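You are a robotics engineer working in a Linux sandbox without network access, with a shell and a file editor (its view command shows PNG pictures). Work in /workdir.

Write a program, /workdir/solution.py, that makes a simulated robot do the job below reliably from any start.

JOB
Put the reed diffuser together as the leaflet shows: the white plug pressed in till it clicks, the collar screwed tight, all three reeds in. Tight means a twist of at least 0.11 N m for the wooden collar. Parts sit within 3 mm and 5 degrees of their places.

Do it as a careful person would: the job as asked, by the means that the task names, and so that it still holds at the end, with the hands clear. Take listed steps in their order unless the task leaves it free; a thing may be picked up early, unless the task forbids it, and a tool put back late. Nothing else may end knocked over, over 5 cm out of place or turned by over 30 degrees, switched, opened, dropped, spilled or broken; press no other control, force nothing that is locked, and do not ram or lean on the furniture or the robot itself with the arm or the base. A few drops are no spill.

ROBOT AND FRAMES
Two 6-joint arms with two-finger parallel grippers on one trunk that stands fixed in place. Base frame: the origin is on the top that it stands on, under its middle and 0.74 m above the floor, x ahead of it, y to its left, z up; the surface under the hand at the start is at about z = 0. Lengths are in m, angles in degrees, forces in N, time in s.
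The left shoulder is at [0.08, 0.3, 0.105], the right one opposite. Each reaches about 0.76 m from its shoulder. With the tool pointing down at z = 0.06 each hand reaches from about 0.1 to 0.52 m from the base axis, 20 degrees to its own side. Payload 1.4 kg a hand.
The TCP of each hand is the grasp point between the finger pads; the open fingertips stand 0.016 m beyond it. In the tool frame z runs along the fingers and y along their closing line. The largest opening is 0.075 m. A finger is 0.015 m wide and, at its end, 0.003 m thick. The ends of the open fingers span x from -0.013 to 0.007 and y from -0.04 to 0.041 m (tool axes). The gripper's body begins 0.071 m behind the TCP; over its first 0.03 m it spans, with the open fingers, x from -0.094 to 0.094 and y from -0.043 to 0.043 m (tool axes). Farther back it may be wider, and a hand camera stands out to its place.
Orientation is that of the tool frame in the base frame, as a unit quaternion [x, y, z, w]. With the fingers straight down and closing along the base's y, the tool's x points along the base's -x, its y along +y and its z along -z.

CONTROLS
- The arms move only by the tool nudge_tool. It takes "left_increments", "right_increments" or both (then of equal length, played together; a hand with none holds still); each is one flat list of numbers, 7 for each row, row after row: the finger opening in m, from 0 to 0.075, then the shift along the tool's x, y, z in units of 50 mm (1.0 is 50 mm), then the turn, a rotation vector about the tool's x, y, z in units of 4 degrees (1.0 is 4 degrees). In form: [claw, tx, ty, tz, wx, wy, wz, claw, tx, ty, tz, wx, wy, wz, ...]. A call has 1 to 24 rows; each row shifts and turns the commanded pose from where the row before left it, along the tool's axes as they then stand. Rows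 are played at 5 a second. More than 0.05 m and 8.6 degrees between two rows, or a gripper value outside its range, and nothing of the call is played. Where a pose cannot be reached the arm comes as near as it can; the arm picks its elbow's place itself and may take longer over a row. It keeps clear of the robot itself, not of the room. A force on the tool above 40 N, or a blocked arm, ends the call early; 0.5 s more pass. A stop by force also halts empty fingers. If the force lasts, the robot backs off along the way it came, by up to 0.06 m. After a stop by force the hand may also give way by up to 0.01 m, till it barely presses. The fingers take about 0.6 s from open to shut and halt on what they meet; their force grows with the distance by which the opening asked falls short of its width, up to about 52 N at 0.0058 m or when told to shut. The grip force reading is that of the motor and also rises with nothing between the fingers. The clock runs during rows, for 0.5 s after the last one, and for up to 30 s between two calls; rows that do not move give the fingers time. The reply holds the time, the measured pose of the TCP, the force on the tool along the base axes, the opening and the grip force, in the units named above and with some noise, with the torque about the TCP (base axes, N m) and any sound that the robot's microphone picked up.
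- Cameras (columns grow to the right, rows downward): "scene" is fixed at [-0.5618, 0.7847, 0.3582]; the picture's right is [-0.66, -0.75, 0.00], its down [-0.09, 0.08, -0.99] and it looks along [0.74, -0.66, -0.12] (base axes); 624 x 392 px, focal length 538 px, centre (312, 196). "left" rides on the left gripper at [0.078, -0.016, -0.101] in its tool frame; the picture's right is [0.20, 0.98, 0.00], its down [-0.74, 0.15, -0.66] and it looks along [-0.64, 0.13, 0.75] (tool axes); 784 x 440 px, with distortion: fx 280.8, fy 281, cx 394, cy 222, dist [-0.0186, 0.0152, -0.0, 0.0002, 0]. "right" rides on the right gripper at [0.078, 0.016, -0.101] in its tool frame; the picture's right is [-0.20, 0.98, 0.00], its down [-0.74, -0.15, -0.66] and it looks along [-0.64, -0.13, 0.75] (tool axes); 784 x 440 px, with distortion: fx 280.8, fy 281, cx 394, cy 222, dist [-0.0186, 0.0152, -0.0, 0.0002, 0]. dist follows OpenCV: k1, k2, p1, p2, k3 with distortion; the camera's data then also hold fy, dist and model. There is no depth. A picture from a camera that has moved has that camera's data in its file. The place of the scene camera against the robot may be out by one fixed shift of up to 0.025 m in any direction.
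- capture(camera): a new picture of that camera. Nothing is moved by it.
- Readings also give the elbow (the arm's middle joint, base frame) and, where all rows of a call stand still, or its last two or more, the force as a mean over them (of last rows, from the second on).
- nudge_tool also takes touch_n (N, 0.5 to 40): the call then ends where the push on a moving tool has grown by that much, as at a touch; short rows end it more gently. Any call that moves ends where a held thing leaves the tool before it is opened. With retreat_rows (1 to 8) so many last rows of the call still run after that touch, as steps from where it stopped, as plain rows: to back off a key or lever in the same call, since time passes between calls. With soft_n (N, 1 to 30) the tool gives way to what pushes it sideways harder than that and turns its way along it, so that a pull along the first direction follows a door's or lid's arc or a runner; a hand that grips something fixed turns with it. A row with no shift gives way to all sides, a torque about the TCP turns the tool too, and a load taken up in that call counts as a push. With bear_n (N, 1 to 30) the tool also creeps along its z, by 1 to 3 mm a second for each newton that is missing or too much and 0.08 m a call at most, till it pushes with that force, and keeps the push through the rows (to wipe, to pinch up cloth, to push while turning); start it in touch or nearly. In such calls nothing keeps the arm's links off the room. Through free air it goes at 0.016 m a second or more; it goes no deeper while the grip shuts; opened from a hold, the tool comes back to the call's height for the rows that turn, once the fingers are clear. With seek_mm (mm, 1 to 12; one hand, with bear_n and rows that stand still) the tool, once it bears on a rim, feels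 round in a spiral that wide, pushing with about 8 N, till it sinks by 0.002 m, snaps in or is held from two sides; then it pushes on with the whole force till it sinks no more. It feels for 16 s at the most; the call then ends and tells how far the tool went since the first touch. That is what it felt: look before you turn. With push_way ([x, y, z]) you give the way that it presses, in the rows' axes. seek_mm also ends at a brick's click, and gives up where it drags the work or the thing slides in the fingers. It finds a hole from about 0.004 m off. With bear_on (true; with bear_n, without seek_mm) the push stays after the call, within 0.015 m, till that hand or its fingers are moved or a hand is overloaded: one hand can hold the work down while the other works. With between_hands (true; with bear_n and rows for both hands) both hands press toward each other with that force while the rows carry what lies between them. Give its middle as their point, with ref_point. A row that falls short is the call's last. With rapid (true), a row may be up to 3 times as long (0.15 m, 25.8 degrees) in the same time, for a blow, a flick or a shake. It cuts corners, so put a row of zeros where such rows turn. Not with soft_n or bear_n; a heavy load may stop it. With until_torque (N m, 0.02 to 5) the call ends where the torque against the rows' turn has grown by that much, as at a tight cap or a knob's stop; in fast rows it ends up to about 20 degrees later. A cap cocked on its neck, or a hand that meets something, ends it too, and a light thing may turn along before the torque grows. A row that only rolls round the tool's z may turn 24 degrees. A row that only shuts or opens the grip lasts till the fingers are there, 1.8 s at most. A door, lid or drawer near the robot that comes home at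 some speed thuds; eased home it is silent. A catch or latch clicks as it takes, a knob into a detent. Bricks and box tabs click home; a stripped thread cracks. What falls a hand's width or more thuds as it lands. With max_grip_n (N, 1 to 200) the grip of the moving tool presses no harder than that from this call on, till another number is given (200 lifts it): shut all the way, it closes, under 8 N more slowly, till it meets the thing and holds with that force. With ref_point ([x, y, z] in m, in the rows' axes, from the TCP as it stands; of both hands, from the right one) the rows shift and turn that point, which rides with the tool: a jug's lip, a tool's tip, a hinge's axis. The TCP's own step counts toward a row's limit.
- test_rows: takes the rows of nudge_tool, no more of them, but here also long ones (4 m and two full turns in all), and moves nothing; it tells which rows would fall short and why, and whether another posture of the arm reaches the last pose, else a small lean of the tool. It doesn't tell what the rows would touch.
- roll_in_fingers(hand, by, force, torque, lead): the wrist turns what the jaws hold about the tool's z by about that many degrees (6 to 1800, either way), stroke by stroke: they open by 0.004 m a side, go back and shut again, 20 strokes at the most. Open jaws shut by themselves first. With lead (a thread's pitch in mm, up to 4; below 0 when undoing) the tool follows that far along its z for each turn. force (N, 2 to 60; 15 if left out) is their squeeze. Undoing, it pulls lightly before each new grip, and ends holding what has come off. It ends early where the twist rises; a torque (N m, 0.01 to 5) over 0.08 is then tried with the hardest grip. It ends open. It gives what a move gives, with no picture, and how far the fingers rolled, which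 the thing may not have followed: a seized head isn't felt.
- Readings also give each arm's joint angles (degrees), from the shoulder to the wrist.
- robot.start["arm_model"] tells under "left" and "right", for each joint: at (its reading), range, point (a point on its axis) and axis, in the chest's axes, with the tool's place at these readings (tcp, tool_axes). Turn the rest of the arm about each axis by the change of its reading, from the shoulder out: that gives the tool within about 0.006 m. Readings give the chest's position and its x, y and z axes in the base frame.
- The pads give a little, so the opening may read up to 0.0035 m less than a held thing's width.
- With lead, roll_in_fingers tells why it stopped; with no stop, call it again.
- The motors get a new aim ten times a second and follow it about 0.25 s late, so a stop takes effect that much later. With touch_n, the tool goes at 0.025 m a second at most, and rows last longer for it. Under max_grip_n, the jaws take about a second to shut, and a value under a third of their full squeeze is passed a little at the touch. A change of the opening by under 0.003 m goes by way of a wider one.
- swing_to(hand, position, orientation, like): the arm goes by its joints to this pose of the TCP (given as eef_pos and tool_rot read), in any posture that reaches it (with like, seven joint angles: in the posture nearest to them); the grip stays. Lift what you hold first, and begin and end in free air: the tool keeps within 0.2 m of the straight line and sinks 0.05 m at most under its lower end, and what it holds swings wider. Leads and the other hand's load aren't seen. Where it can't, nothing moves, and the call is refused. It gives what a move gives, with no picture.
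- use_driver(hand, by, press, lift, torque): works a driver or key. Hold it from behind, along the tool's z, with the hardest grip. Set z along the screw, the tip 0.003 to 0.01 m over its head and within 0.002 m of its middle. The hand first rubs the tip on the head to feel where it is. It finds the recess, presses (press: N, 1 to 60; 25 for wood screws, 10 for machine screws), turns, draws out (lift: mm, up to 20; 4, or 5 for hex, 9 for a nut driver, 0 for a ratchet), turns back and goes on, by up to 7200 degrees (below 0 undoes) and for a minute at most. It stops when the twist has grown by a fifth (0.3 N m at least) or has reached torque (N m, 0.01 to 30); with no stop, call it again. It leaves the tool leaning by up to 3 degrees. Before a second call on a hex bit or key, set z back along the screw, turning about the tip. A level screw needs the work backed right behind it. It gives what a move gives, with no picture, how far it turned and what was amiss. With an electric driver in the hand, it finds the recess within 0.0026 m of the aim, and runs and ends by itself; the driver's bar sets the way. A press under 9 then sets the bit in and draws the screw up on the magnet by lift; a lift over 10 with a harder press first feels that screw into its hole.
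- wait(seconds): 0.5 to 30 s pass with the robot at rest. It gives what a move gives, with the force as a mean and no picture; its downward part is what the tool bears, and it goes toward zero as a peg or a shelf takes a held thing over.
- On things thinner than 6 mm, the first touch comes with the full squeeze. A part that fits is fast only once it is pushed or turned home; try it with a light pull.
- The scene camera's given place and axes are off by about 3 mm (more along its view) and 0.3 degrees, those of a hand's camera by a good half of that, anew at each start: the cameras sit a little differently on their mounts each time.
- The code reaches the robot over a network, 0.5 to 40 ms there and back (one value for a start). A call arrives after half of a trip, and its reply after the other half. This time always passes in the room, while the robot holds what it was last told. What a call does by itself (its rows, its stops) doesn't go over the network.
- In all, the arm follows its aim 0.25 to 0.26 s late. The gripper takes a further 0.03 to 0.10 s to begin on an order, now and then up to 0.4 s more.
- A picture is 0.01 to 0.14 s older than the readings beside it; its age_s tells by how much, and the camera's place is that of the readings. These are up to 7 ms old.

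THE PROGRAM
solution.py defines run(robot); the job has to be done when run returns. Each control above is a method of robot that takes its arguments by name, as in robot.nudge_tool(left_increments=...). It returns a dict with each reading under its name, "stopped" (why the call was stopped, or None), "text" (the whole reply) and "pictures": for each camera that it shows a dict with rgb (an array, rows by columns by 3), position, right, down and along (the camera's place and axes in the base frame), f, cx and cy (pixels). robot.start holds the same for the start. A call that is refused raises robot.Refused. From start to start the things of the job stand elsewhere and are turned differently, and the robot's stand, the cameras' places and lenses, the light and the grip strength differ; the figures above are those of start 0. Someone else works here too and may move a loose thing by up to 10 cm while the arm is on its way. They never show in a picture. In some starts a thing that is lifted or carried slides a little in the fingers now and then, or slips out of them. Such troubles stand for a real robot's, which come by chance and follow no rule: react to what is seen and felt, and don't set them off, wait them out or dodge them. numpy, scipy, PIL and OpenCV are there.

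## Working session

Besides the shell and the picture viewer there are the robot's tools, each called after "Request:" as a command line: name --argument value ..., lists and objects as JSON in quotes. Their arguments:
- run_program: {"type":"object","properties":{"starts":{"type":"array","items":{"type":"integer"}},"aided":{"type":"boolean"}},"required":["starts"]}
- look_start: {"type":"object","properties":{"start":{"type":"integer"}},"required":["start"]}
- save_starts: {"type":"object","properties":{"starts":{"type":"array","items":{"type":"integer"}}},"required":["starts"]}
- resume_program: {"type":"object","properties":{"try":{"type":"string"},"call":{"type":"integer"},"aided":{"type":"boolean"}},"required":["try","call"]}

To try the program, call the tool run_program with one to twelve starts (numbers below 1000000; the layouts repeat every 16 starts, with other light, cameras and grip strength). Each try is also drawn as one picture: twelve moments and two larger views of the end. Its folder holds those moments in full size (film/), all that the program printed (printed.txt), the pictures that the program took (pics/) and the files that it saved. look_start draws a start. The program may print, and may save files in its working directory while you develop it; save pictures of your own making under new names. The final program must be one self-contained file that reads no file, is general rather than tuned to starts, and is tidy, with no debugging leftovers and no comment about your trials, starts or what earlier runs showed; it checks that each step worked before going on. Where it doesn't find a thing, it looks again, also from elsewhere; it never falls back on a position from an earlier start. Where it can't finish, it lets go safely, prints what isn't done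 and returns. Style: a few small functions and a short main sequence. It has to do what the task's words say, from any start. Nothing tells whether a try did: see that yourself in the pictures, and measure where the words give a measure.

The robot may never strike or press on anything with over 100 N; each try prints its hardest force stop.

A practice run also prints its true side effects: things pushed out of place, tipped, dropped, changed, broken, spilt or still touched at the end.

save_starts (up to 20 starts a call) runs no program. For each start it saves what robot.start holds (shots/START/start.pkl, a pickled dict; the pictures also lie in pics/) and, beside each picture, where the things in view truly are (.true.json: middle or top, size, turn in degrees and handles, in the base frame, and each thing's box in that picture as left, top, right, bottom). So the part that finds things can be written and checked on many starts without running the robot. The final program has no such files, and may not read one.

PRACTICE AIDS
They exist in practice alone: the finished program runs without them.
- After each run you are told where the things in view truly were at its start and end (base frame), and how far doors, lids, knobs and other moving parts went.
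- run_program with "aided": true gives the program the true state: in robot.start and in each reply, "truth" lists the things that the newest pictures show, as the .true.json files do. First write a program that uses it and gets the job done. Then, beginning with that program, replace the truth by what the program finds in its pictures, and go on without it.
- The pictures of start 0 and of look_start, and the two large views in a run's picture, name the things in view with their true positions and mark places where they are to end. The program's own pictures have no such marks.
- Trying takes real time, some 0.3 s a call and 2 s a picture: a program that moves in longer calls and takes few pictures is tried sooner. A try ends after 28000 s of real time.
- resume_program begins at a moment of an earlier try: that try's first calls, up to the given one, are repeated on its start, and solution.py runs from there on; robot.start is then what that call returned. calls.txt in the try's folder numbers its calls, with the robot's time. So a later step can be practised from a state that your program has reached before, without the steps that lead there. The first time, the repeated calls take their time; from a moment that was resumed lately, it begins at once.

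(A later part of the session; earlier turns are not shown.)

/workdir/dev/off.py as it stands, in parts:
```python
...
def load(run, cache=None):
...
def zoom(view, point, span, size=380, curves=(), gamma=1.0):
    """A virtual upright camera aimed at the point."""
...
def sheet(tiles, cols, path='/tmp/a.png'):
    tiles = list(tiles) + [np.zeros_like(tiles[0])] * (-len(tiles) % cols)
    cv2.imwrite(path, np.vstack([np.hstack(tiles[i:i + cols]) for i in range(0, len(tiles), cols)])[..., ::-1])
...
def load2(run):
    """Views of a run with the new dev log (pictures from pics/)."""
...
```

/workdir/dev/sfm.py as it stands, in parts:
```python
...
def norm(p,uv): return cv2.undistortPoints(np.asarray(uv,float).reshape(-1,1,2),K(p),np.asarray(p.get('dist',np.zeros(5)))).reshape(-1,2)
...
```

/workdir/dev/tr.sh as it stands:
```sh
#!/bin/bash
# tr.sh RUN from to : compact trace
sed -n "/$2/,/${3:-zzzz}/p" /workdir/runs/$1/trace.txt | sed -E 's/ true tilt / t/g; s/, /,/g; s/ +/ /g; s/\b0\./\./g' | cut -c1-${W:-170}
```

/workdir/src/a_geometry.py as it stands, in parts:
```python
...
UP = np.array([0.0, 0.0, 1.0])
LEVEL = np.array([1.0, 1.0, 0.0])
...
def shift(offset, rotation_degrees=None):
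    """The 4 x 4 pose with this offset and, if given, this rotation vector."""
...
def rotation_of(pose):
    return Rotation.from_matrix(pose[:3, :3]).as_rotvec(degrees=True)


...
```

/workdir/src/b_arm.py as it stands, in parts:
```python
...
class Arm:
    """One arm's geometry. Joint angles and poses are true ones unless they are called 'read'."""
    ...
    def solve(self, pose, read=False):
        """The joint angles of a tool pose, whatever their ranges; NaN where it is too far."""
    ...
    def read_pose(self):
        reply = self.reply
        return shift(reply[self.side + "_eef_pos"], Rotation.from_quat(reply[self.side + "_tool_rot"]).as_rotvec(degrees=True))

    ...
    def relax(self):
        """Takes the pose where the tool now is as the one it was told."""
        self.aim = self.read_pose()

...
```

```bash
cd /workdir && for s in 12 13 14 15 16 17 18 19 20 21 22 23; do echo "--- $s"; grep -E "SETBACK|^\[[0-9]+ [0-9]+s\] free|SET DOWN|end;" runs/023_start$s/trace.txt | cut -c1-200; done
```

```text
--- 12
[346 542s] free [0.64, 0.91, 0.86, 0.8, 0.76] 3 []
[363 572s] SETBACK the left arm has no free way []
[391 639s] free [0.76, 0.86, 0.84, 0.83] 3 []
[394 652s] SETBACK the bottle is not seen where it was [0.0, 0.0]
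[420 708s] free [0.75, 0.83, 0.78, 0.8] 3 []
[426 723s] SETBACK the bottle is not seen where it was [0.95, 0.96, 0.0]
[453 783s] free [0.63, 0.92, 0.73, 0.82] 3 []
[457 799s] SETBACK the left arm has no free way []
[484 862s] free [0.78, 0.9, 0.86, 0.85] 3 []
[485 868s] SETBACK the left arm has no free way []
[511 931s] free [0.78, 0.89, 0.92, 0.81] 3 []
[515 947s] SETBACK the left arm has no free way []
[519 961s] SET DOWN
[531 992s] end; real 2078 cpu 193 {'nudge_tool': 1352, 'wait': 189, 'capture': 209}
--- 13
[365 555s] free [0.79, 0.86, 0.72, 0.83, 0.85] 3 []
[369 566s] SETBACK the reed is not seen where it was [0.0]
[428 704s] free [0.7, 0.84, 0.75, 0.88, 0.78] 3 []
[522 829s] free [0.75, 0.81, 0.85, 0.81, 0.88] 2 [(np.float64(0.6), 'err [-0.0, 0.9, 0.5] true tilt 0')]
[534 845s] SETBACK the reed is not seen where it was [0.34]
[596 987s] free [0.74, 0.92, 0.75, 0.87, 0.87] 2 [(np.float64(0.4), 'err [0.0, 0.6, 0.5] true tilt 0')]
[666 1096s] free [0.56, 0.8, 0.88, 0.86, 0.9] 1 [(np.float64(0.8), 'err [0.1, 0.9, 0.5] true tilt 0'), (np.float64(1.7), 'err [0.1, -1.1, 0.5] true tilt 0')]
[750 1193s] SETBACK the reed does not come to rest over the bottle []
[779 1257s] free [0.87, 0.98, 0.88, 0.86] 1 [(np.float64(2.0), 'err [-0.6, -1.2, 0.5] true tilt 2'), (np.float64(1.5), 'err [0.6, -1.4, 0.5] true tilt 0')]
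[838 1359s] free [0.72, 0.81, 0.87, 0.88, 0.81] 0 [(np.float64(1.8), 'err [-0.9, -0.6, 0.5] true tilt 2'), (np.float64(1.3), 'err [0.2, -1.0, 0.5] true tilt 0'), (np.float64(3.5), 'err [3.6, -1.2, 0.5
[838 1359s] end; real 2425 cpu 206 {'nudge_tool': 1496, 'wait': 224, 'capture': 354}
--- 14
[293 481s] free [0.72, 0.88, 0.76, 0.82, 0.82] 3 []
[364 589s] free [0.82, 0.83, 0.82, 0.77, 0.86] 2 [(np.float64(4.0), 'err [0.6, 2.9, 1.5] true tilt 3')]
[450 726s] free [0.71, 0.86, 0.86, 0.74, 0.76] 1 [(np.float64(4.0), 'err [0.7, 2.5, 1.5] true tilt 3'), (np.float64(2.0), 'err [1.7, -2.3, 0.5] true tilt 0')]
[466 747s] SETBACK the left arm has no free way []
[493 805s] free [0.71, 0.81, 0.83, 0.92] 1 [(np.float64(3.8), 'err [0.1, 2.8, 1.5] true tilt 3'), (np.float64(1.9), 'err [0.9, -2.1, 0.5] true tilt 0')]
[540 896s] free [0.67, 0.89, 0.85, 0.88, 0.83] 0 [(np.float64(2.1), 'err [0.1, 2.3, 1.5] true tilt 3'), (np.float64(1.5), 'err [1.7, -2.5, 0.5] true tilt 0'), (np.float64(1.3), 'err [0.9, 0.4, 0.5] tr
[540 896s] end; real 1726 cpu 141 {'nudge_tool': 1047, 'wait': 188, 'capture': 214}
--- 15
[139 211s] SETBACK the collar is not seen where it was [0.3]
[420 659s] free [0.78, 0.93, 0.86, 0.8, 0.84] 3 []
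[424 667s] SETBACK the reed is not seen where it was [0.01]
[486 810s] free [0.72, 0.94, 0.91, 0.82, 0.83] 3 []
[559 923s] free [0.62, 0.97, 0.78, 0.85, 0.79] 2 [(np.float64(2.2), 'err [-0.5, 2.6, 0.5] true tilt 1')]
[619 1032s] free [0.87, 0.96, 0.95, 0.83, 0.86] 1 [(np.float64(1.9), 'err [0.5, 2.2, 0.5] true tilt 0'), (np.float64(1.0), 'err [0.1, -1.1, 0.5] true tilt 0')]
[694 1154s] free [0.63, 0.94, 0.82, 0.81, 0.81] 0 [(np.float64(1.5), 'err [0.5, 1.9, 0.5] true tilt 0'), (np.float64(1.4), 'err [-0.1, -1.3, 0.5] true tilt 0'), (np.float64(1.7), 'err [2.3, 0.6, 0.5] 
[694 1154s] end; real 2083 cpu 164 {'nudge_tool': 1329, 'wait': 169, 'capture': 289}
--- 16
[289 472s] free [0.72, 0.88, 0.88, 0.85, 0.89] 3 []
[359 584s] free [0.65, 0.87, 0.8, 0.78, 0.85] 2 [(np.float64(1.9), 'err [-0.1, 2.1, 0.5] true tilt 0')]
[441 706s] free [0.63, 0.84, 0.79, 0.91, 0.81] 1 [(np.float64(1.8), 'err [-1.0, 2.5, 0.5] true tilt 0'), (np.float64(1.4), 'err [1.4, -1.2, 0.5] true tilt 0')]
[503 781s] SETBACK the reed stands on the plug []
[531 831s] free [0.64, 0.86, 0.79, 0.81] 2 [(np.float64(1.7), 'err [-1.6, 2.1, 0.5] true tilt 0')]
[555 862s] SETBACK the reed stands on the plug []
[583 920s] free [0.84, 0.82, 0.86, 0.79] 2 [(np.float64(1.9), 'err [-0.2, 1.8, 0.5] true tilt 0')]
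[607 957s] SETBACK the reed stands on the plug []
[636 1014s] free [0.62, 0.77, 0.67, 0.83] 2 [(np.float64(1.5), 'err [-0.9, 1.8, 0.5] true tilt 0')]
[679 1087s] free [0.76, 0.8, 0.82, 0.89, 0.81] 1 [(np.float64(2.4), 'err [-1.0, 1.7, 0.5] true tilt 0'), (np.float64(3.4), 'err [-2.4, 0.1, 1.5] true tilt 6')]
[683 1096s] SETBACK the reed is not seen where it was [0.2]
[740 1216s] free [0.71, 0.8, 0.84, 0.87, 0.87] 1 [(np.float64(1.9), 'err [-0.5, 2.0, 0.5] true tilt 0'), (np.float64(3.1), 'err [-2.0, 0.3, 1.5] true tilt 6')]
[742 1220s] end; real 2308 cpu 186 {'nudge_tool': 1443, 'wait': 238, 'capture': 321}
--- 17
[347 517s] free [0.65, 0.83, 0.8, 0.84, 0.77] 3 []
[406 624s] free [0.6, 0.86, 0.77, 0.81, 0.85] 2 [(np.float64(3.5), 'err [-1.9, 0.7, 0.5] true tilt 2')]
[514 759s] free [0.7, 0.88, 0.79, 0.83, 0.8] 1 [(np.float64(1.3), 'err [1.3, 1.3, 0.5] true tilt 0'), (np.float64(1.5), 'err [0.3, 0.0, 0.5] true tilt 0')]
[585 869s] free [0.67, 0.82, 0.78, 0.86, 0.92] 0 [(np.float64(2.1), 'err [0.5, 2.1, 0.5] true tilt 0'), (np.float64(1.3), 'err [-0.4, 0.6, 0.5] true tilt 0'), (np.float64(2.7), 'err [2.4, -1.4, 0.5] t
[585 869s] end; real 1690 cpu 113 {'nudge_tool': 1067, 'wait': 152, 'capture': 233}
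--- 18
[289 463s] free [0.64, 0.8, 0.78, 0.84, 0.81] 3 []
[347 558s] free [0.62, 0.82, 0.76, 0.76, 0.73] 2 [(np.float64(4.2), 'err [-4.0, 0.5, 0.6] true tilt 2')]
[359 576s] SETBACK the left arm cannot reach that far []
[387 634s] free [0.79, 0.88, 0.91, 0.88] 2 [(np.float64(4.5), 'err [-3.8, 0.1, 0.6] true tilt 2')]
[476 751s] free [0.7, 0.85, 0.81, 0.93, 0.88] 1 [(np.float64(3.6), 'err [-3.7, 0.9, 0.5] true tilt 2'), (np.float64(4.5), 'err [-3.4, 3.1, 0.6] true tilt 3')]
[585 890s] free [0.67, 0.82, 0.92, 0.87, 0.79] 0 [(np.float64(4.0), 'err [-3.9, -0.1, 0.5] true tilt 2'), (np.float64(4.3), 'err [-3.4, 2.9, 0.6] true tilt 3'), (np.float64(3.1), 'err [2.8, 1.8, 0.5] 
[585 890s] end; real 1795 cpu 133 {'nudge_tool': 1151, 'wait': 153, 'capture': 228}
--- 19
[302 469s] free [0.74, 0.8, 0.83, 0.85, 0.87] 3 []
[386 596s] free [0.53, 0.9, 0.81, 0.91, 0.67] 2 [(np.float64(4.0), 'err [-0.8, 2.3, 0.5] true tilt 2')]
[472 726s] free [0.62, 0.78, 0.92, 0.84, 0.93] 1 [(np.float64(4.4), 'err [-1.2, 1.9, 0.6] true tilt 2'), (np.float64(3.3), 'err [-1.4, -1.1, 0.5] true tilt 1')]
[534 828s] free [0.63, 0.89, 0.84, 0.85, 0.92] 0 [(np.float64(4.1), 'err [-1.6, 3.2, 0.6] true tilt 2'), (np.float64(2.8), 'err [-2.2, 0.2, 0.5] true tilt 1'), (np.float64(3.2), 'err [-1.6, -2.4, 0.5]
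[534 828s] end; real 1597 cpu 102 {'nudge_tool': 1073, 'wait': 140, 'capture': 202}
--- 20
[112 181s] SETBACK the collar is not seen where it was [0.5]
[328 614s] SETBACK the collar is not seen in the fingers [0.67, 0.88, 0.81, 0.67, 0.47, 0.43]
[355 666s] SETBACK the collar is not seen in the fingers [0.64, 0.84, 0.78, 0.77, 0.47, 0.51]
[580 1020s] free [0.56, 0.86, 0.89, 0.79, 0.78] 3 []
[663 1147s] free [0.6, 0.8, 0.84, 0.92, 0.85] 2 [(np.float64(1.9), 'err [0.5, 1.9, 0.5] true tilt 0')]
[747 1273s] free [0.7, 0.8, 0.76, 0.91, 0.86] 1 [(np.float64(2.1), 'err [0.3, 2.2, 0.5] true tilt 0'), (np.float64(1.5), 'err [-1.0, -3.2, 0.5] true tilt 0')]
[781 1320s] SETBACK the reed is hidden [0.71, 0.96, 0.97, 0.0]
[809 1376s] free [0.73, 0.82, 0.93, 0.92] 1 [(np.float64(2.4), 'err [1.2, 2.5, 0.5] true tilt 0'), (np.float64(2.2), 'err [-0.2, -2.8, 0.5] true tilt 0')]
[867 1476s] free [0.6, 0.85, 0.84, 0.96, 0.87] 0 [(np.float64(2.4), 'err [-0.3, 1.4, 0.5] true tilt 0'), (np.float64(2.0), 'err [-1.0, -3.6, 0.5] true tilt 0'), (np.float64(3.3), 'err [2.6, -3.3, 0.5]
[867 1476s] end; real 2587 cpu 259 {'nudge_tool': 1595, 'wait': 248, 'capture': 357}
--- 21
[333 511s] free [0.64, 0.79, 0.86, 0.74, 0.84] 3 []
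[393 619s] free [0.61, 0.84, 0.81, 0.92, 0.87] 2 [(np.float64(2.1), 'err [0.0, 1.6, 0.5] true tilt 0')]
[488 756s] free [0.62, 0.91, 0.78, 0.83, 0.8] 0 [(np.float64(1.4), 'err [0.1, 2.3, 0.5] true tilt 0'), (np.float64(3.3), 'err [-1.1, -0.3, 0.5] true tilt 2'), (np.float64(5.7), 'err [9.0, 8.0, 0.6] tr
[488 756s] end; real 1500 cpu 100 {'nudge_tool': 981, 'wait': 108, 'capture': 186}
--- 22
[325 502s] free [0.49, 0.8, 0.84, 0.88, 0.72] 3 []
[397 612s] free [0.63, 0.85, 0.76, 0.9, 0.78] 2 [(np.float64(1.9), 'err [-2.0, -1.3, 0.5] true tilt 0')]
[456 718s] free [0.72, 0.87, 0.83, 0.9, 0.88] 1 [(np.float64(1.9), 'err [-1.8, -0.2, 0.5] true tilt 0'), (np.float64(2.1), 'err [1.5, -2.2, 0.5] true tilt 0')]
[544 814s] SETBACK the reed does not come to rest over the bottle []
[572 870s] free [0.57, 0.86, 0.87, 0.9] 2 [(np.float64(1.7), 'err [-1.2, 0.5, 0.5] true tilt 0')]
[614 930s] SETBACK the reed stands on the plug []
[643 985s] free [0.67, 0.84, 0.8, 0.84] 3 []
[718 1076s] SETBACK the reed does not come to rest over the bottle []
[746 1125s] free [0.7, 0.8, 0.8, 0.86] 2 [(np.float64(5.0), 'err [-4.0, 0.8, 1.6] true tilt 9')]
[841 1260s] free [0.66, 0.76, 0.82, 0.71, 0.83] 2 [(np.float64(4.8), 'err [-2.6, 1.1, 1.6] true tilt 9')]
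[845 1268s] SETBACK the reed is not seen where it was [0.2]
[981 1527s] free [0.6, 0.76, 0.76, 0.8, 0.79] 2 [(np.float64(5.7), 'err [-3.0, 2.4, 1.6] true tilt 9')]
[985 1536s] SETBACK the reed is not seen where it was [0.0]
[1187 1966s] end; real 3423 cpu 325 {'nudge_tool': 2016, 'wait': 402, 'capture': 534}
--- 23
[344 541s] free [0.75, 0.88, 0.84, 0.9, 0.88] 3 []
[406 656s] free [0.62, 0.85, 0.83, 0.86, 0.85] 2 [(np.float64(4.6), 'err [-5.0, 3.4, 0.6] true tilt 2')]
[494 753s] SETBACK the reed does not come to rest over the bottle []
[523 811s] free [0.72, 0.93, 0.88, 0.84] 2 [(np.float64(4.2), 'err [-4.1, 3.6, 0.6] true tilt 2')]
[600 921s] free [0.71, 0.74, 0.82, 0.84, 0.82] 1 [(np.float64(3.7), 'err [-3.5, 3.9, 0.5] true tilt 2'), (np.float64(3.8), 'err [-1.2, -1.0, 0.5] true tilt 2')]
[673 1031s] free [0.59, 0.76, 0.92, 0.87, 0.84] 0 [(np.float64(2.5), 'err [-3.9, 3.9, 0.5] true tilt 2'), (np.float64(3.2), 'err [-1.6, -0.9, 0.5] true tilt 2'), (np.float64(2.5), 'err [1.0, 1.6, 0.5]
[673 1031s] end; real 2079 cpu 135 {'nudge_tool': 1350, 'wait': 195, 'capture': 276}
```

```bash
cd /workdir && cat dev/turns.py; cat dev/off.py | sed -n 1,70p; W=200 dev/tr.sh 023_start16 '^\[441 ' '^\[636 '
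```

```text
import pickle,re,sys,glob,numpy as np
for run in sorted(glob.glob(f'/workdir/runs/{sys.argv[1]}_*'),key=lambda r:int(r.split('start')[1])):
    tr=open(run+'/trace.txt').read(); log=pickle.load(open(run+'/log.pkl','rb'))['log']
    m=re.search(r'\[(\d+) \d+s\] == screw',tr)
    if not m: continue
    e=re.search(r'\[(\d+) \d+s\] == put',tr); ys=[]
    for n,k,r in log[int(m.group(1)):int(e.group(1)) if e else None]:
        T={t['name']:t for t in r.get('truth') or []}
        if n=='capture' and 'wooden collar' in T and 'diffuser bottle' in T: ys.append(T['wooden collar']['yaw']-T['diffuser bottle']['yaw'])
    d=-((np.diff(ys)+330)%360-330); last=re.findall(r'stroke \[([^]]*)\]',tr)
    print(run.split('/')[-1], d.sum(), d[abs(d)>1].tolist(), ','.join(last).replace(' ','').replace('0.','.').split(',')[-5:])
import glob, json, sys
for f in sorted(glob.glob('/workdir/src/[a-y]_*.py')): exec(compile(open(f).read(), f, 'exec'))
import pickle, time
np.set_printoptions(precision=4, suppress=True, linewidth=170)
def load(run, cache=None):
    d = pickle.load(open(f'/workdir/runs/{run}/log.pkl', 'rb')); log = d['log']
    class R: start = pickle.load(open(f'/workdir/dev/cache_{cache}.pkl', 'rb'))[0] if cache is not None else log[0][2]
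    arms = [Arm(R, s) for s in ('left', 'right')]
    if run[:3] in ('019', '020'): d['errors'] = pickle.load(open(f"/workdir/dev/err_{run.split('start')[1]}.pkl", 'rb'))
    for a, e in zip(arms, d['errors']): a.set_error(e)
    views = []; truth = {}
    for i, (name, kw, r) in enumerate(log):
        for a in arms:
            if name == 'nudge_tool' and a.side + '_increments' in kw: a.opening = kw[a.side + '_increments'][-7]
            if a.side + '_gripper_width' in r: a.reply = r
        if r.get('truth'):
            truth = dict(truth); truth.update({t['name']: t for t in r['truth']}); rs = [t for t in r['truth'] if t['name'] == 'diffuser reed']
            if len(rs) == 3: truth['reeds'] = rs
        if name == 'capture' and kw['camera'] != 'scene' and 'pictures' in r:
            v = View(arms[kw['camera'] == 'right'], r['pictures'][kw['camera']]); v.truth = truth; v.index = i; v.hands = [(a.pose(), a.width()) for a in arms]; views.append(v)
    return arms, views, d
def zoom(view, point, span, size=380, curves=(), gamma=1.0):
    """A virtual upright camera aimed at the point."""
    point = np.array(point, float); z = unit(point - view.origin); x = np.cross(z, UP) if abs(z[2]) < .985 else -view.pose[:3, 0]; x = unit(x - z * (x @ z)); y = np.cross(z, x)
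    g = (np.arange(size) - size / 2 + .5) / size * span
    uv = view.project(point + g[None, :, None] * x + g[:, None, None] * y).astype(np.float32)
    im = cv2.remap(view.rgb, uv[..., 0], uv[..., 1], cv2.INTER_CUBIC); im = (255 * (im / 255.) ** gamma).astype(np.uint8)
    for c in curves:
        d = np.asarray(c) - view.origin; d = d * (np.linalg.norm(point - view.origin) / (d @ z))[:, None]
        for p in np.c_[d @ x, d @ y] / span * size + size / 2 - .5: cv2.circle(im, tuple((p * 16).astype(int).tolist()), 10, (0, 255, 0), -1, cv2.LINE_AA, 4)
    return im
def sheet(tiles, cols, path='/tmp/a.png'):
    tiles = list(tiles) + [np.zeros_like(tiles[0])] * (-len(tiles) % cols)
    cv2.imwrite(path, np.vstack([np.hstack(tiles[i:i + cols]) for i in range(0, len(tiles), cols)])[..., ::-1])
def ring(c, r, n=24): a = np.arange(n) * 2 * np.pi / n; return np.array(c) + r * np.c_[np.cos(a), np.sin(a), 0 * a]
SURV = {s: (f'020_start{s}' if s in (9, 13, 14, 15) else f'019_start{s}') for s in range(16)}
def all_truth(d):
    T = {}; reeds = []
    for _, _, r in d['log']:
        for t in r.get('truth') or []:
            if t['name'] == 'diffuser reed':
                if not any(np.linalg.norm(np.subtract(t['centre'], u['centre'])) < .02 for u in reeds): reeds.append(t)
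            else: T[t['name']] = t
    T['reeds'] = reeds
    return T
def room_of(s):
    arms, views, d = load(SURV[s]); room = Room(arms[0].robot); room.arms = arms
    return room, views, all_truth(d)
def load2(run):
    """Views of a run with the new dev log (pictures from pics/)."""
    d = pickle.load(open(f'/workdir/runs/{run}/log.pkl', 'rb')); log = d['log']
    class R: start = log[0][2]
    files = [f for f in sorted(glob.glob(f'/workdir/runs/{run}/pics/*.png')) if not f.split('/')[-1].startswith('000')]
    caps = [i for i, l in enumerate(log) if l[0] == 'capture']; files = files[len(files) - len(caps):]
    arms = [Arm(R, s) for s in ('left', 'right')]
    for a, e in zip(arms, d['errors']): a.set_error(e)
    class Lazy(dict):
        def __missing__(s, i):
            for a in arms: a.reply = next(l[2] for l in log[i::-1] if a.side + '_gripper_width' in l[2])
            side = log[i][1]['camera']; p = dict(log[i][2]['pictures'][side], rgb=cv2.imread(files[caps.index(i)])[..., ::-1].copy())
            v = s[i] = View(arms[side == 'right'], p); v.hands = {a.side: (a.pose(), a.width()) for a in arms}
            v.truth = {t['name']: t for t in log[i][2].get('truth') or []}; v.reeds = [t for t in log[i][2].get('truth') or [] if t['name'] == 'diffuser reed']
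            return v
    d['caps'] = caps
    return arms, Lazy(), d
def dots(view, shape, pose): return carry(pose, shape.outline(view, pose)[0])
[441 706s] aligned 4 of 4 [16,16,16,17] [252.2,-38.9,113.0]
[441 706s] ribs 74.0 72.0
[441 706s] free [.63,.84,.79,.91,.81] 1 [(np.float64(1.8),'err [-1.0,2.5,.5] t0'),(np.float64(1.4),'err [1.4,-1.2,.5] t0')]
[441 706s] == put_in_reed call 441
[441 706s] pick reed right 30
[445 713s] sight [.9] moved [1.4,-.9,-.0] err [1.7,-1.7,-3.9] t2
[448 715s] sight [1.0] moved [-.8,.0,.0] err [.9,-1.8,-3.9] t2
[454 720s] sight [.9] moved [.5,1.1,-.0] err [1.4,-.6,-3.9] t2
[455 722s] grip .0037 [-22.9,.0,-33.0]
[465 743s] aligned 2 of 3 [24,24] [252.8,-38.8,113.0]
[465 743s] hold [.94,.91,.97,.0,.93] tip-head [35.9,8.8,19.0] tilt .0 H [-25.0,-.6,-36.1] part err [1.8,1.0,.5] t0 head err [1.8,1.2,-.3] t0
[475 753s] aligned 2 of 3 [24,24] [252.4,-39.0,113.0]
[475 753s] hold [.84,.96,.92,.0,1.0] tip-head [4.7,.5,8.3] tilt .5 H [-25.1,-.4,-37.7] part err [1.6,.0,1.8] t0 head err [1.4,1.0,-.3] t0
[487 765s] aligned 2 of 3 [24,24] [252.2,-39.4,113.0]
[487 765s] hold [.92,.94,.95,.91,1.0] tip-head [4.6,.0,8.4] tilt .6 H [-26.3,-.7,-39.6] part err [1.2,-.5,3.9] t0 head err [1.2,.6,-.3] t0
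[498 776s] aligned 2 of 3 [24,24] [251.7,-39.4,113.0]
[498 776s] hold [.8,.95,.91,.91,1.0] tip-head [5.1,1.4,4.0] tilt .1 H [-24.3,.0,-37.6] part err [.9,.1,1.5] t0 head err [.7,.6,-.3] t0
[503 781s] SETBACK the reed stands on the plug []
[521 811s] locate bottle 4 True [.75,.36] [([252.8,-38.9,100.0],0,'err [.8,.1,.0] t0')]
[531 831s] aligned 3 of 3 [18,18,20] [251.5,-39.5,113.0]
[531 831s] ribs 72.0 72.0
[531 831s] free [.64,.86,.79,.81] 2 [(np.float64(1.7),'err [-1.6,2.1,.5] t0')]
[531 831s] == put_in_reed call 531
[540 848s] aligned 3 of 3 [22,22,25] [252.4,-39.8,113.0]
[540 848s] hold [.8,.95,.94,.97,.99] tip-head [-11.6,-35.9,15.3] tilt .6 H [-25.1,-.3,-37.5] part err [.5,.2,1.8] t0 head err [.4,-.8,-.3] t0
[552 858s] aligned 3 of 3 [22,22,22] [252.7,-40.2,113.0]
[552 858s] hold [.69,.94,.94,.91,.98] tip-head [-2.0,-4.9,7.3] tilt .3 H [-24.8,-.6,-38.4] part err [.8,-1.4,1.8] t0 head err [.7,-1.2,-.3] t0
[555 862s] SETBACK the reed stands on the plug []
[573 895s] locate bottle 4 True [.74] [([252.5,-39.1,100.0],0,'err [.5,-.1,.0] t0')]
[583 920s] aligned 3 of 3 [16,23,19] [252.9,-39.0,113.0]
[583 920s] ribs 72.0 72.0
[583 920s] free [.84,.82,.86,.79] 2 [(np.float64(1.9),'err [-.2,1.8,.5] t0')]
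[583 920s] == put_in_reed call 583
[592 940s] aligned 3 of 3 [21,27,24] [252.3,-39.2,113.0]
[592 940s] hold [.76,.92,.93,.92,.92] tip-head [-10.9,-34.7,13.0] tilt .2 H [-24.7,.1,-37.7] part err [.3,-.7,1.5] t0 head err [.3,-.2,-.3] t0
[602 952s] aligned 3 of 3 [27,20,22] [252.0,-39.1,113.0]
[602 952s] hold [.72,.9,.94,.95,.88] tip-head [-1.6,-6.1,6.8] tilt .4 H [-24.5,.1,-37.5] part err [.6,.3,1.3] t0 head err [-.0,-.1,-.3] t0
[607 957s] SETBACK the reed stands on the plug []
[625 990s] locate bottle 4 True [.83] [([252.6,-38.4,100.0],0,'err [.6,.6,.0] t0')]
[636 1014s] aligned 3 of 3 [17,18,18] [252.1,-38.8,113.0]
```

```bash
cd /workdir && sed -i 's/int(e.group(1)) if e else None/int(e.group(1))+6 if e else None/' dev/turns.py && python dev/turns.py 023 | cut -c1-24 | tr '\n' ' '; cat > dev/calls.py <<'E'
import pickle,sys,numpy as np
run,a,b=sys.argv[1],int(sys.argv[2]),int(sys.argv[3])
log=pickle.load(open(f'/workdir/runs/{run}/log.pkl','rb'))['log']
for i in range(a,b+1):
    n,k,r=log[i]; side=next((s for s in('left','right') if s+'_increments' in k),None)
    s=f"{i} {r.get('t')} {n[:5]} "
    if side:
        rows=np.reshape(k[side+'_increments'],(-1,7)); s+=f"{side[0]} n{len(rows)} o{rows[-1,0]:.3f} "+' '.join(f'{x}={v}' for x,v in k.items() if 'incre' not in x and x!='push_way')
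        s+=f" p{(np.array(r[side+'_eef_pos'])*1000).round(1).tolist()} F{r.get(side+'_mean force',r[side+'_contact_force'])} M{r[side+'_moment']} w{r[side+'_gripper_width']}"
    if n=='capture':
        s+=k['camera']+' '+' '.join(f"{t['name'].split()[-1]}{(np.array(t['centre'])*1000).round().astype(int).tolist()}t{t['tilt']}" for t in r.get('truth') or [] if t['name'].split()[-1] in (sys.argv[4:] or ['reed','bottle']))
    if n!='wait': print(s.replace(', ',','))
E
python dev/calls.py 023_start16 496 510
```

```text
023_start12 721.0 [90.0, 023_start13 720.0 [81.0, 023_start14 720.0 [128.0 023_start15 722.0 [91.0, 023_start16 720.0 [135.0 023_start17 720.0 [135.0 023_start18 720.0 [133.0 023_start19 720.0 [129.0 023_start20 720.0 [144.0 023_start21 720.0 [119.0 023_start22 720.0 [126.0 023_start23 720.0 [112.0 496 None captu left bottle[251,-40,50]t0 reed[248,-36,95]t0 reed[249,-45,95]t0 reed[256,-38,203]t0
498 None captu right bottle[251,-40,50]t0 reed[248,-36,95]t0 reed[249,-45,95]t0 reed[256,-38,203]t0
499 777.0 nudge r n1 o0.000  p[260.3,-38.5,253.4] F[-3.4,-1.5,-3.6] M[0.06,-0.08,-0.06] w0.0038
500 777.7 nudge r n1 o0.000  p[259.8,-38.2,253.0] F[0.5,0.5,0.9] M[0.01,-0.04,-0.01] w0.0038
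501 778.5 nudge r n1 o0.000  p[259.0,-37.8,253.2] F[1.8,0.1,1.0] M[-0.01,-0.01,-0.01] w0.0038
502 779.2 nudge r n1 o0.000  p[258.1,-38.3,253.2] F[-0.4,-1.1,-1.8] M[0.06,-0.03,0.04] w0.0038
503 781.4 nudge r n8 o0.000  p[256.4,-40.3,238.4] F[-0.53,-0.94,11.72] M[-0.3,0.21,0.0] w0.0038
506 785.2 nudge r n6 o0.000  p[242.2,-59.3,276.4] F[1.6,2.7,4.7] M[0.02,-0.04,0.03] w0.0038
507 787.9 nudge r n10 o0.000  p[268.8,-338.9,310.0] F[0.6,-0.4,1.8] M[0.01,-0.03,0.0] w0.0038
508 790.5 nudge l n10 o0.075  p[279.7,333.7,310.7] F[1.2,-0.3,1.0] M[0.02,-0.05,-0.02] w0.0747
509 795.7 nudge l n10 o0.075  p[294.0,91.2,152.4] F[0.3,-0.7,1.7] M[0.04,0.03,0.01] w0.0747
```

```bash
cd /workdir && cat > /tmp/f1.py <<'E'
exec(open('/workdir/dev/off.py').read())
for run in ['023_start16','023_start22','023_start13']:
    d = pickle.load(open(f'/workdir/runs/{run}/log.pkl', 'rb')); log = d['log']
    class R: start = log[0][2]
    arms = {s:Arm(R, s) for s in ('left', 'right')}
    if run=='023_start16': print({k:v for k,v in log[499][2].items() if k.startswith('right')})
    for side,a in arms.items():
        rec=[]; seg=0
        for i,(n,k,r) in enumerate(log):
            if n!='nudge_tool' or side+'_increments' not in k: continue
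            qa0=a.solve(a.read_pose(),read=True); a.reply=r; path=[a.solve(a.aim,read=True)]
            for row in np.reshape(k[side+'_increments'],(-1,7)):
                a.aim=a.aim@shift(row[1:4]*.05,row[4:]*4); path.append(a.solve(a.aim,read=True))
            if 'bear_n' in k or r['stopped']: a.relax(); seg+=1; continue
            qa=a.solve(a.read_pose(),read=True); path=np.array(path)
            rec.append((seg,i,path[-1]-qa,path[-1]-path[max(len(path)-3,0)],qa-qa0))
        for sg in sorted(set(r[0] for r in rec)):
            rr=[r for r in rec if r[0]==sg]
            if len(rr)<15: continue
            E=np.array([r[2] for r in rr]); D=np.array([r[3] for r in rr])
            out=[]
            for j in range(6):
                p,m=E[D[:,j]>.7,j],E[D[:,j]<-.7,j]
                out.append(f"{(np.median(p)-np.median(m))/2:.2f}|{(np.median(p)+np.median(m))/2:+.2f}~{np.r_[p-np.median(p),m-np.median(m)].std():.2f}" if len(p) and len(m) else '-')
            print(run[-2:],side[0],sg,len(rr),rr[0][1],' '.join(out))
E
OMP_NUM_THREADS=1 python /tmp/f1.py
```

```text
{'right_eef_pos': [0.2603, -0.0385, 0.2534], 'right_tool_rot': [-0.417, 0.87, 0.117, 0.237], 'right_contact_force': [-3.4, -1.5, -3.6], 'right_moment': [0.06, -0.08, -0.06], 'right_gripper_width': 0.0038, 'right_grip_force': 52.3, 'right_joint angles': [52.6, -0.1, 0.0, 77.1, 72.4, 90.3, 1.3], 'right_elbow': [0.0696, -0.2855, 0.3695], "right joints allow a turn about the tool's z of": [120.0, -120.0]}
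16 l 0 27 1 0.10|+0.03~0.11 0.05|+0.06~0.11 0.10|-0.00~0.22 0.20|+0.00~0.17 0.20|+0.01~0.13 0.22|+0.01~0.15
16 l 2 20 92 0.10|-0.22~0.28 0.03|-0.17~0.24 -0.02|-0.56~0.35 0.03|+0.42~0.27 -0.12|-0.23~0.11 0.15|-0.17~0.12
16 l 5 95 138 0.27|-0.58~0.36 -0.11|+0.08~0.32 0.16|-0.45~0.25 0.05|+0.35~0.33 0.13|-0.46~0.34 0.23|-0.36~0.32
16 r 0 275 3 -0.11|+0.99~0.65 0.26|+0.30~0.47 0.29|-1.27~0.88 0.22|+0.58~0.54 0.24|+0.52~0.44 0.25|+0.71~0.65
22 l 0 26 1 0.00|-0.03~0.23 0.06|+0.13~0.22 -0.06|-0.11~0.33 0.12|+0.05~0.22 0.16|-0.08~0.24 0.23|-0.09~0.28
22 l 4 21 123 0.43|-0.44~0.01 -0.00|-0.73~0.18 0.25|+0.23~0.31 0.16|-0.06~0.20 - -
22 l 6 338 169 0.41|-1.03~0.70 -0.40|+0.24~0.72 0.15|-1.21~1.00 0.09|+1.31~0.58 0.22|-0.48~0.57 0.18|-0.60~0.65
22 r 0 229 3 -0.10|-0.00~0.36 0.09|+0.61~0.37 0.15|-0.66~0.67 0.09|+0.16~0.40 0.09|-0.08~0.30 0.18|+0.02~0.36
13 l 0 36 1 -0.02|-0.01~0.15 0.03|+0.06~0.30 0.09|-0.08~0.52 0.11|+0.01~0.32 0.20|-0.04~0.13 0.10|-0.07~0.14
13 l 2 146 161 -0.11|+0.21~0.38 0.21|+0.31~0.35 0.30|-1.02~0.61 0.22|+0.57~0.39 0.14|+0.11~0.38 0.17|+0.34~0.36
13 r 0 35 3 -0.03|-0.16~0.22 0.15|+0.15~0.23 0.11|-0.23~0.35 0.10|+0.10~0.25 0.13|-0.10~0.21 0.10|-0.18~0.22
13 r 2 271 116 0.41|+0.62~0.96 -0.22|-0.28~0.52 -0.02|-1.56~0.77 0.18|+1.25~0.61 -0.05|-0.21~0.76 0.23|+0.57~0.80
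```

```bash
cd /workdir && cat > /tmp/f2.py <<'E'
exec(open('/workdir/dev/off.py').read())
run,side,lo,hi=sys.argv[1],sys.argv[2],int(sys.argv[3]),int(sys.argv[4])
d = pickle.load(open(f'/workdir/runs/{run}/log.pkl', 'rb')); log = d['log']
class R: start = log[0][2]
a=Arm(R, side); last=None
for i,(n,k,r) in enumerate(log):
    if n!='nudge_tool' or side+'_increments' not in k: continue
    a.reply=r
    rows=np.reshape(k[side+'_increments'],(-1,7))
    for row in rows: a.aim=a.aim@shift(row[1:4]*.05,row[4:]*4)
    if 'bear_n' in k or r['stopped']: a.relax()
    e=(a.read_pose()[:3,3]-a.aim[:3,3])*1000; w=rotation_of(a.read_pose()@np.linalg.inv(a.aim))
    if lo<=i<=hi: print(i,len(rows),'bear' if 'bear_n' in k else '',e.round(1),w.round(1),np.round(r[side+'_eef_pos'],2), round(np.linalg.norm(rows[:,1:4],axis=1).sum()*50))
E
OMP_NUM_THREADS=1 python /tmp/f2.py 023_start16 right 0 330 | awk 'NR%2==0' | cut -c1-90
```

```text
4 4  [ 0.7  0.9 -1.1] [-0.1  0.   0. ] [ 0.27 -0.34  0.31] 132
36 3  [ 0.   0.4 -1. ] [ 0.3 -0.2 -0.1] [ 0.36 -0.37  0.28] 64
42 6  [-0.3 -0.7  0.7] [-0.1 -0.4 -0.1] [ 0.3  -0.07  0.32] 161
48 13  [-0.5  0.3 -0.6] [-0.  -0.2  0.2] [ 0.23 -0.04  0.29] 96
54 7  [-0.3 -1.  -0.2] [-0.  -0.1 -0.2] [0.29 0.03 0.42] 190
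60 8  [-0.3  0.4 -0.7] [ 0.3 -0.1 -0.3] [ 0.27 -0.34  0.31] 56
80 13  [-1.5 -0.1 -0.1] [-0.1 -0.1 -0.2] [ 0.38 -0.19  0.19] 245
110 7  [ 0.3 -1.5 -0.1] [-0.1 -0.2  0. ] [ 0.2  -0.19  0.17] 219
122 1  [-1.5  0.4 -0.8] [-0.2 -0.  -0.3] [ 0.37 -0.15  0.23] 0
140 7  [-2.  -0.2 -0.7] [ 0.1  0.1 -0.2] [ 0.27 -0.34  0.31] 219
143 17  [-0.5 -0.1  1. ] [ 0.  -0.1 -0.2] [ 0.26 -0.05  0.17] 343
149 4  [-1.   0.1  0.5] [-0.4  0.1  0.1] [ 0.25 -0.04  0.12] 40
151 1  [-1.5  0.1 -0.1] [-0.4  0.1 -0. ] [ 0.25 -0.04  0.12] 1
155 5  [2.6 1.3 5.9] [ 0.9 -1.3 -0. ] [ 0.25 -0.04  0.12] 9
157 5  [3.7 1.8 8.8] [ 1.2 -2.  -0. ] [ 0.25 -0.04  0.12] 3
159 6  [3.8 1.9 8.9] [ 1.2 -2.   0.5] [ 0.25 -0.04  0.12] 1
161 6  [3.  4.  8.9] [ 2.  -1.7  0.3] [ 0.25 -0.04  0.11] 1
163 6  [3.1 5.3 9.5] [ 2.1 -1.5  0.4] [ 0.25 -0.04  0.11] 1
165 6  [1.2 6.4 9.4] [ 2.5 -1.1  0.6] [ 0.25 -0.04  0.11] 1
167 1  [0.7 1.7 3.7] [ 0.7 -0.5  0.1] [ 0.25 -0.04  0.12] 11
169 24  [-0.5 -1.  -1.6] [-0.2 -0.1 -0.4] [ 0.25 -0.04  0.12] 8
171 1  [-0.9 -1.7 -1.6] [-0.2 -0.1 -0.3] [ 0.25 -0.04  0.12] 0
175 3  [-1.  -0.2 -1.9] [0.  0.1 0.1] [ 0.25 -0.04  0.12] 0
177 5  [ 2.4 -0.6  7.1] [ 0.6 -1.5 -0.2] [ 0.25 -0.04  0.12] 2
179 6  [4.3 0.9 7.4] [ 1.1 -2.   0.5] [ 0.25 -0.04  0.11] 2
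181 6  [3.1 1.5 7.9] [ 1.3 -1.7  0.6] [ 0.25 -0.04  0.11] 1
183 6  [2.3 1.5 7.7] [ 1.4 -1.1  0.3] [ 0.25 -0.04  0.11] 1
185 6  [1.6 5.  7.7] [ 2.  -1.   0.4] [ 0.25 -0.04  0.11] 1
187 6  [0.6 4.8 8. ] [ 2.4 -0.6  0.5] [ 0.25 -0.04  0.11] 1
189 3  [0.4 1.9 3.7] [ 0.9 -0.5  0.1] [ 0.25 -0.04  0.11] 0
191 12  [ 0.  -1.7 -2.9] [-0.1 -0.   0. ] [ 0.25 -0.04  0.11] 1
193 1  [-0.6 -2.6 -3. ] [-0.1 -0.2  0.1] [ 0.25 -0.04  0.12] 3
197 3  [-0.1 -1.9 -2.4] [-0.1  0.3  0.1] [ 0.25 -0.04  0.12] 0
199 5  [ 2.5 -0.8  6.4] [ 0.7 -1.4 -0.2] [ 0.25 -0.04  0.12] 2
201 6  [5.  1.  6.9] [ 1.  -1.8  0.4] [ 0.25 -0.04  0.11] 2
203 6  [3.4 1.  6.6] [ 1.  -1.5  0.2] [ 0.25 -0.04  0.11] 1
205 6  [3.1 2.3 6.7] [ 1.6 -1.5  0.4] [ 0.25 -0.04  0.11] 1
207 6  [2.3 3.7 5.9] [ 1.7 -1.1  0.4] [ 0.25 -0.04  0.11] 1
209 6  [1.  5.5 6.7] [ 2.5 -0.6  0.3] [ 0.25 -0.04  0.11] 1
211 3  [0.9 1.5 5.1] [ 1.4 -0.8  0. ] [ 0.25 -0.04  0.12] 0
213 11  [-0.1 -3.4 -3.9] [-0.1  0.1 -0.3] [ 0.25 -0.05  0.11] 1
215 1  [ 0.2 -2.8 -4.3] [ 0. -0. -0.] [ 0.25 -0.04  0.12] 4
219 3  [ 0.2 -2.7 -4.5] [-0.4  0.2  0.1] [ 0.25 -0.04  0.12] 0
221 5  [ 4.2 -1.   4.6] [ 0.8 -1.9  0.1] [ 0.25 -0.04  0.11] 2
223 6  [ 4.7 -0.2  5.2] [ 0.8 -2.   0.4] [ 0.25 -0.05  0.11] 2
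225 6  [ 3.7 -0.3  5.8] [ 1.1 -1.7  0.3] [ 0.25 -0.04  0.11] 1
227 6  [3.2 2.1 5. ] [ 1.6 -1.2  0.5] [ 0.25 -0.04  0.11] 1
229 6  [2.2 3.9 5.6] [ 2.3 -0.8  0.4] [ 0.25 -0.04  0.11] 1
231 6  [1.8 4.7 5.4] [ 2.6 -0.9  0.5] [ 0.25 -0.04  0.11] 1
233 3  [0.8 1.2 5.3] [ 1.6 -0.6 -0.1] [ 0.25 -0.04  0.11] 0
235 11  [-0.  -5.  -5.1] [-0.1  0.4 -0.3] [ 0.25 -0.05  0.11] 1
237 1  [ 1.  -4.3 -5.5] [ 0.   0.3 -0.1] [ 0.25 -0.04  0.11] 6
241 3  [ 0.4 -4.  -4.9] [-0.4  0.2 -0. ] [ 0.25 -0.04  0.12] 0
243 5  [ 4.3 -1.8  4.6] [ 1.  -1.6 -0.2] [ 0.25 -0.04  0.11] 1
245 6  [ 4.5 -2.5  4.1] [ 0.8 -1.6  0.6] [ 0.25 -0.05  0.11] 1
247 6  [ 4.3 -0.3  3.7] [ 1.  -1.5  0.3] [ 0.25 -0.04  0.11] 1
249 6  [3.8 0.5 4.2] [ 1.7 -0.9  0.4] [ 0.25 -0.04  0.11] 1
251 6  [1.8 1.2 4. ] [ 1.9 -0.9  0.5] [ 0.25 -0.04  0.11] 1
253 6  [1.5 2.1 4.2] [ 2.  -0.6  0.5] [ 0.25 -0.04  0.11] 1
255 3  [0.5 0.3 4.7] [ 1.7 -0.6  0. ] [ 0.25 -0.04  0.11] 0
257 11  [ 0.1 -5.1 -6.6] [-0.2  0.  -0.1] [ 0.25 -0.05  0.11] 1
259 1  [ 0.2 -5.3 -6. ] [-0.1  0.   0.1] [ 0.25 -0.05  0.11] 7
263 3  [ 0.3 -4.7 -6.1] [-0.5  0.2  0.3] [ 0.25 -0.04  0.11] 0
265 5  [ 3.8 -2.2  3. ] [ 1.4 -1.5 -0.2] [ 0.25 -0.05  0.11] 1
267 6  [ 5.3 -2.4  3.3] [ 1.1 -1.6  0.3] [ 0.25 -0.05  0.11] 3
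269 6  [ 3.8 -1.8  3.4] [ 1.4 -1.4  1.4] [ 0.25 -0.05  0.11] 1
271 6  [5.  0.5 3.7] [ 2.  -1.3  2. ] [ 0.25 -0.04  0.11] 1
273 3  [ 0.7 -3.1 -4.5] [ 0.4  0.2 -0.3] [ 0.25 -0.05  0.1 ] 0
275 11  [ 2.8 -4.8 -4.3] [-0.2  0.4 -0.1] [ 0.27 -0.34  0.31] 352
286 16  [ 0.1 -4.7 -5.3] [-0.3  0.9 -0.2] [ 0.18 -0.09  0.15] 142
290 3  [ 1.6 -4.6 -4.5] [-0.5  0.5  0.3] [ 0.27 -0.34  0.31] 0
294 1  [-1.4 -5.3 -5.4] [-0.3  0.7  0.1] [ 0.24 -0.2   0.15] 10
298 1  [-0.3 -6.2 -5.5] [-0.3  0.8  0.2] [ 0.27 -0.2   0.12] 2
302 3  [ 0.1 -5.8 -5. ] [-0.5  0.7  0.2] [ 0.27 -0.2   0.12] 0
304 13  [ 0.6 -4.5 -4.6] [-0.1  0.7 -0.1] [ 0.23 -0.01  0.27] 333
314 1  [ 0.9 -5.2 -6.4] [-0.5  0.7 -0.1] [ 0.25 -0.04  0.26] 1
324 1  [ 0.6 -5.1 -5.5] [-0.6  1.  -0.3] [ 0.25 -0.04  0.26] 3
326 1  [ 0.2 -5.8 -5.4] [-0.4  0.7  0.2] [ 0.25 -0.04  0.26] 1
```

```bash
cd /workdir && cat > /tmp/f3.py <<'E'
exec(open('/workdir/dev/off.py').read())
tiles=[]
for run,end,n in [('023_start16',531,3),('023_start16',583,3),('023_start22',572,3),('023_start22',643,3),('023_start21',488,4)]:
    arms,V,d=load2(run)
    for i in [c for c in d['caps'] if c<=end][-n:]:
        v=V[i]; c=np.array(v.truth['diffuser bottle']['centre'])*LEVEL+UP*.145
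        tiles.append(zoom(v,c,.11,300))
        if i==end or i==end-1: print(run,i,[(np.round((np.array(t['centre'])-c)*1000)[:2].tolist(),t['tilt']) for t in v.reeds if np.linalg.norm((np.array(t['centre'])-c)[:2])<.03])
sheet(tiles,6)
E
OMP_NUM_THREADS=1 python /tmp/f3.py
```

```text
023_start16 530 [([-4.0, 3.0], 0), ([-2.0, -5.0], 11)]
023_start16 582 [([-4.0, 4.0], 0), ([-2.0, -4.0], 14)]
023_start22 571 [([-6.0, 1.0], 0), ([2.0, -4.0], 9)]
023_start22 642 [([-5.0, 0.0], 9), ([2.0, -4.0], 13)]
023_start21 487 [([-3.0, 4.0], 0), ([0.0, -6.0], 2)]
```

View /tmp/a.png

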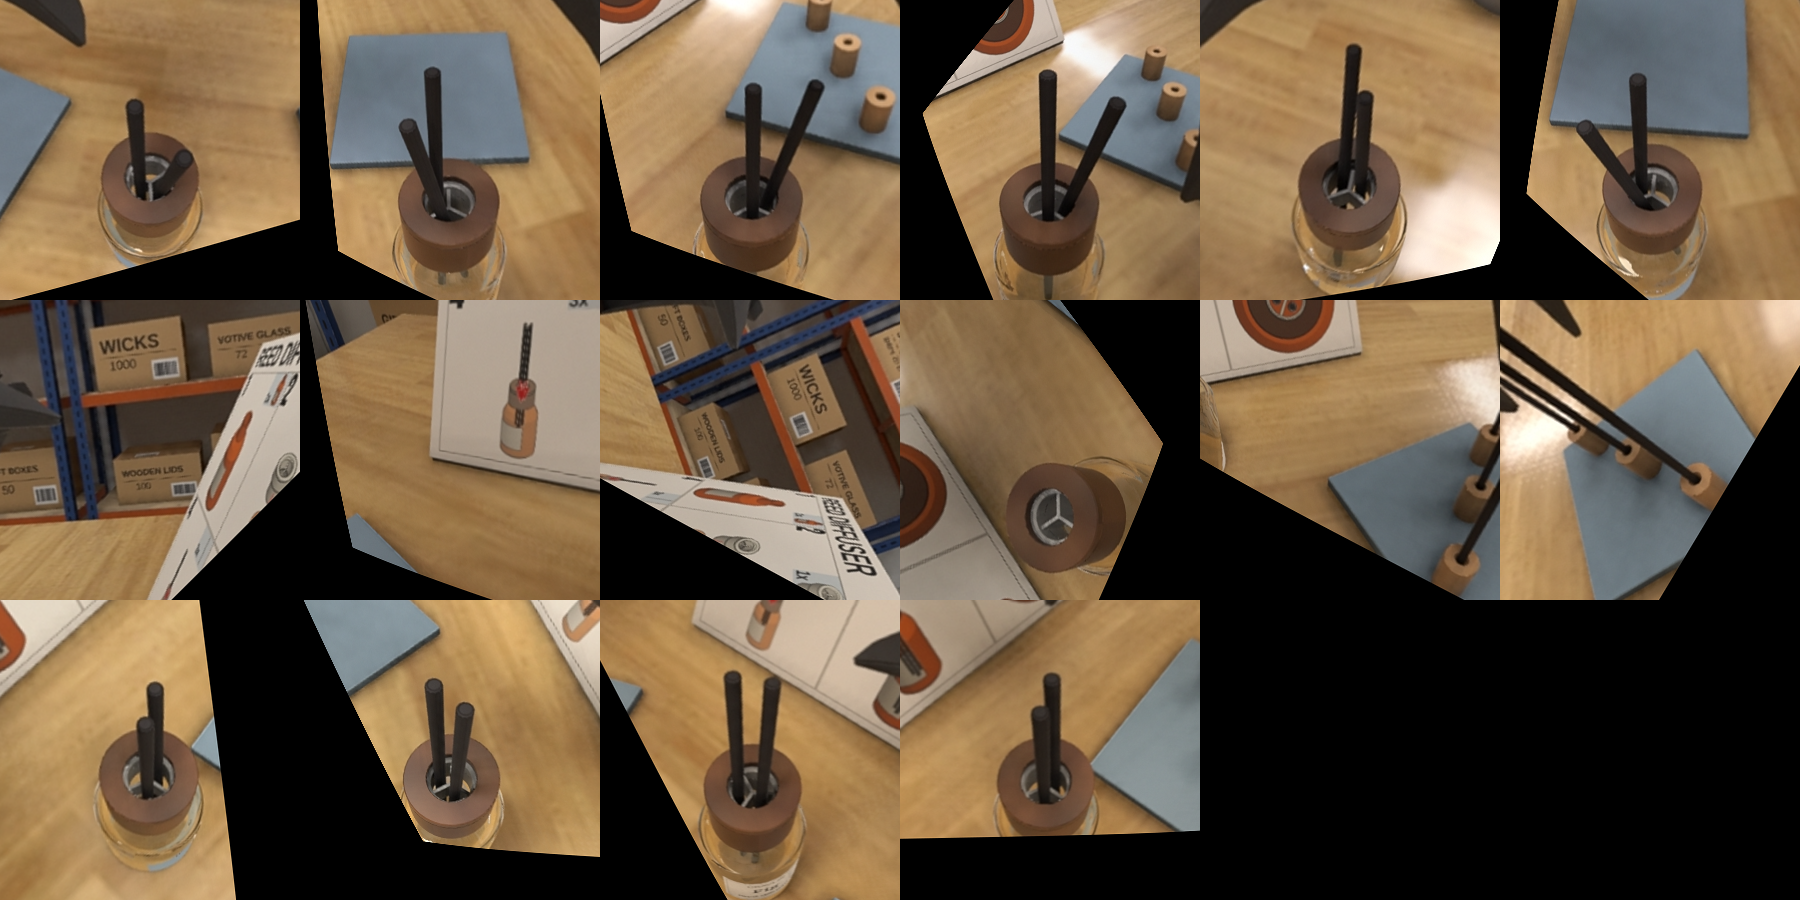

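```bash
cd /workdir && cat > dev/moved.py <<'E'
import pickle,sys,glob,numpy as np
# prints when things that should stand still changed their true place
for run in sorted(glob.glob(f'/workdir/runs/{sys.argv[1]}*'),key=lambda r:int(r.split('start')[1])):
    log=pickle.load(open(run+'/log.pkl','rb'))['log']; last={}; out=[]
    for i,(n,k,r) in enumerate(log):
        if n not in('capture','start'): continue
        for t in r.get('truth') or []:
            if t['name'] in ('reed board','collar board','diffuser leaflet','diffuser bottle','neck plug','wooden collar'):
                j,o=last.get(t['name'],(i,t)); dm=np.linalg.norm(np.subtract(t['centre'],o['centre'])[:2])*1000; dy=(t['yaw']-o['yaw']+180)%360-180
                loose=t['name'] in('neck plug','wooden collar')
                if (dm>(6 if t['name']=='diffuser bottle' else 2.5) and not loose) or (loose and dm>3 and max(t['centre'][2],o['centre'][2])<.04): out.append(f"{t['name']} {j}-{i}: {dm:.0f}mm {dy:.0f}deg")
                last[t['name']]=(i,t)
    print(run.split('/')[-1],'; '.join(out))
E
python dev/moved.py 023_; ls runs/023_start22/pics | wc -l; ls runs/023_start22/pics | sed -n '1,5p;100,104p;$p'; W=150 dev/tr.sh 023_start13 '^\[365 ' '^\[428 '
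```

```text
023_start12 
023_start13 reed board 265-283: 3mm -2deg; reed board 283-301: 3mm -1deg; reed board 301-319: 4mm -2deg; reed board 319-337: 6mm -3deg; diffuser bottle 337-354: 11mm -81deg; reed board 530-534: 14mm 0deg
023_start14 
023_start15 wooden collar 136-139: 45mm -9deg; reed board 139-146: 12mm 0deg; diffuser bottle 393-409: 10mm -73deg
023_start16 
023_start17 
023_start18 
023_start19 
023_start20 
023_start21 
023_start22 diffuser bottle 102-114: 11mm -6deg; diffuser bottle 608-622: 18mm 6deg
023_start23 
552
000_left.json
000_left.png
000_right.json
000_right.png
000_scene.json
1081_left.png
1085_right.json
1085_right.png
1089_left.json
1089_left.png
999_right.png
[365 555s] aligned 4 of 4 [17,17,17,18] [202.8,-191.7,113.0]
[365 555s] ribs 102.0 -19.0
[365 555s] free [.79,.86,.72,.83,.85] 3 []
[365 555s] == put_in_reed call 365
[365 555s] pick reed left 50
[369 566s] SETBACK the reed is not seen where it was [.0]
[392 612s] locate bottle 6 True [.8] [([202.9,-191.7,100.0],0,'err [-.1,.3,.0] t0')]
[413 658s] locate reed 6 True [.75,.59,.7,.82,.27,.23,.49,.19,.57,.23] [([325.1,-354.8,21.2],6,'err [-18.9,-46.8,-75.8] t0'),([292.0,-196.2,94.0],3,'e
[428 704s] aligned 4 of 4 [18,17,17,16] [202.1,-191.8,113.0]
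```

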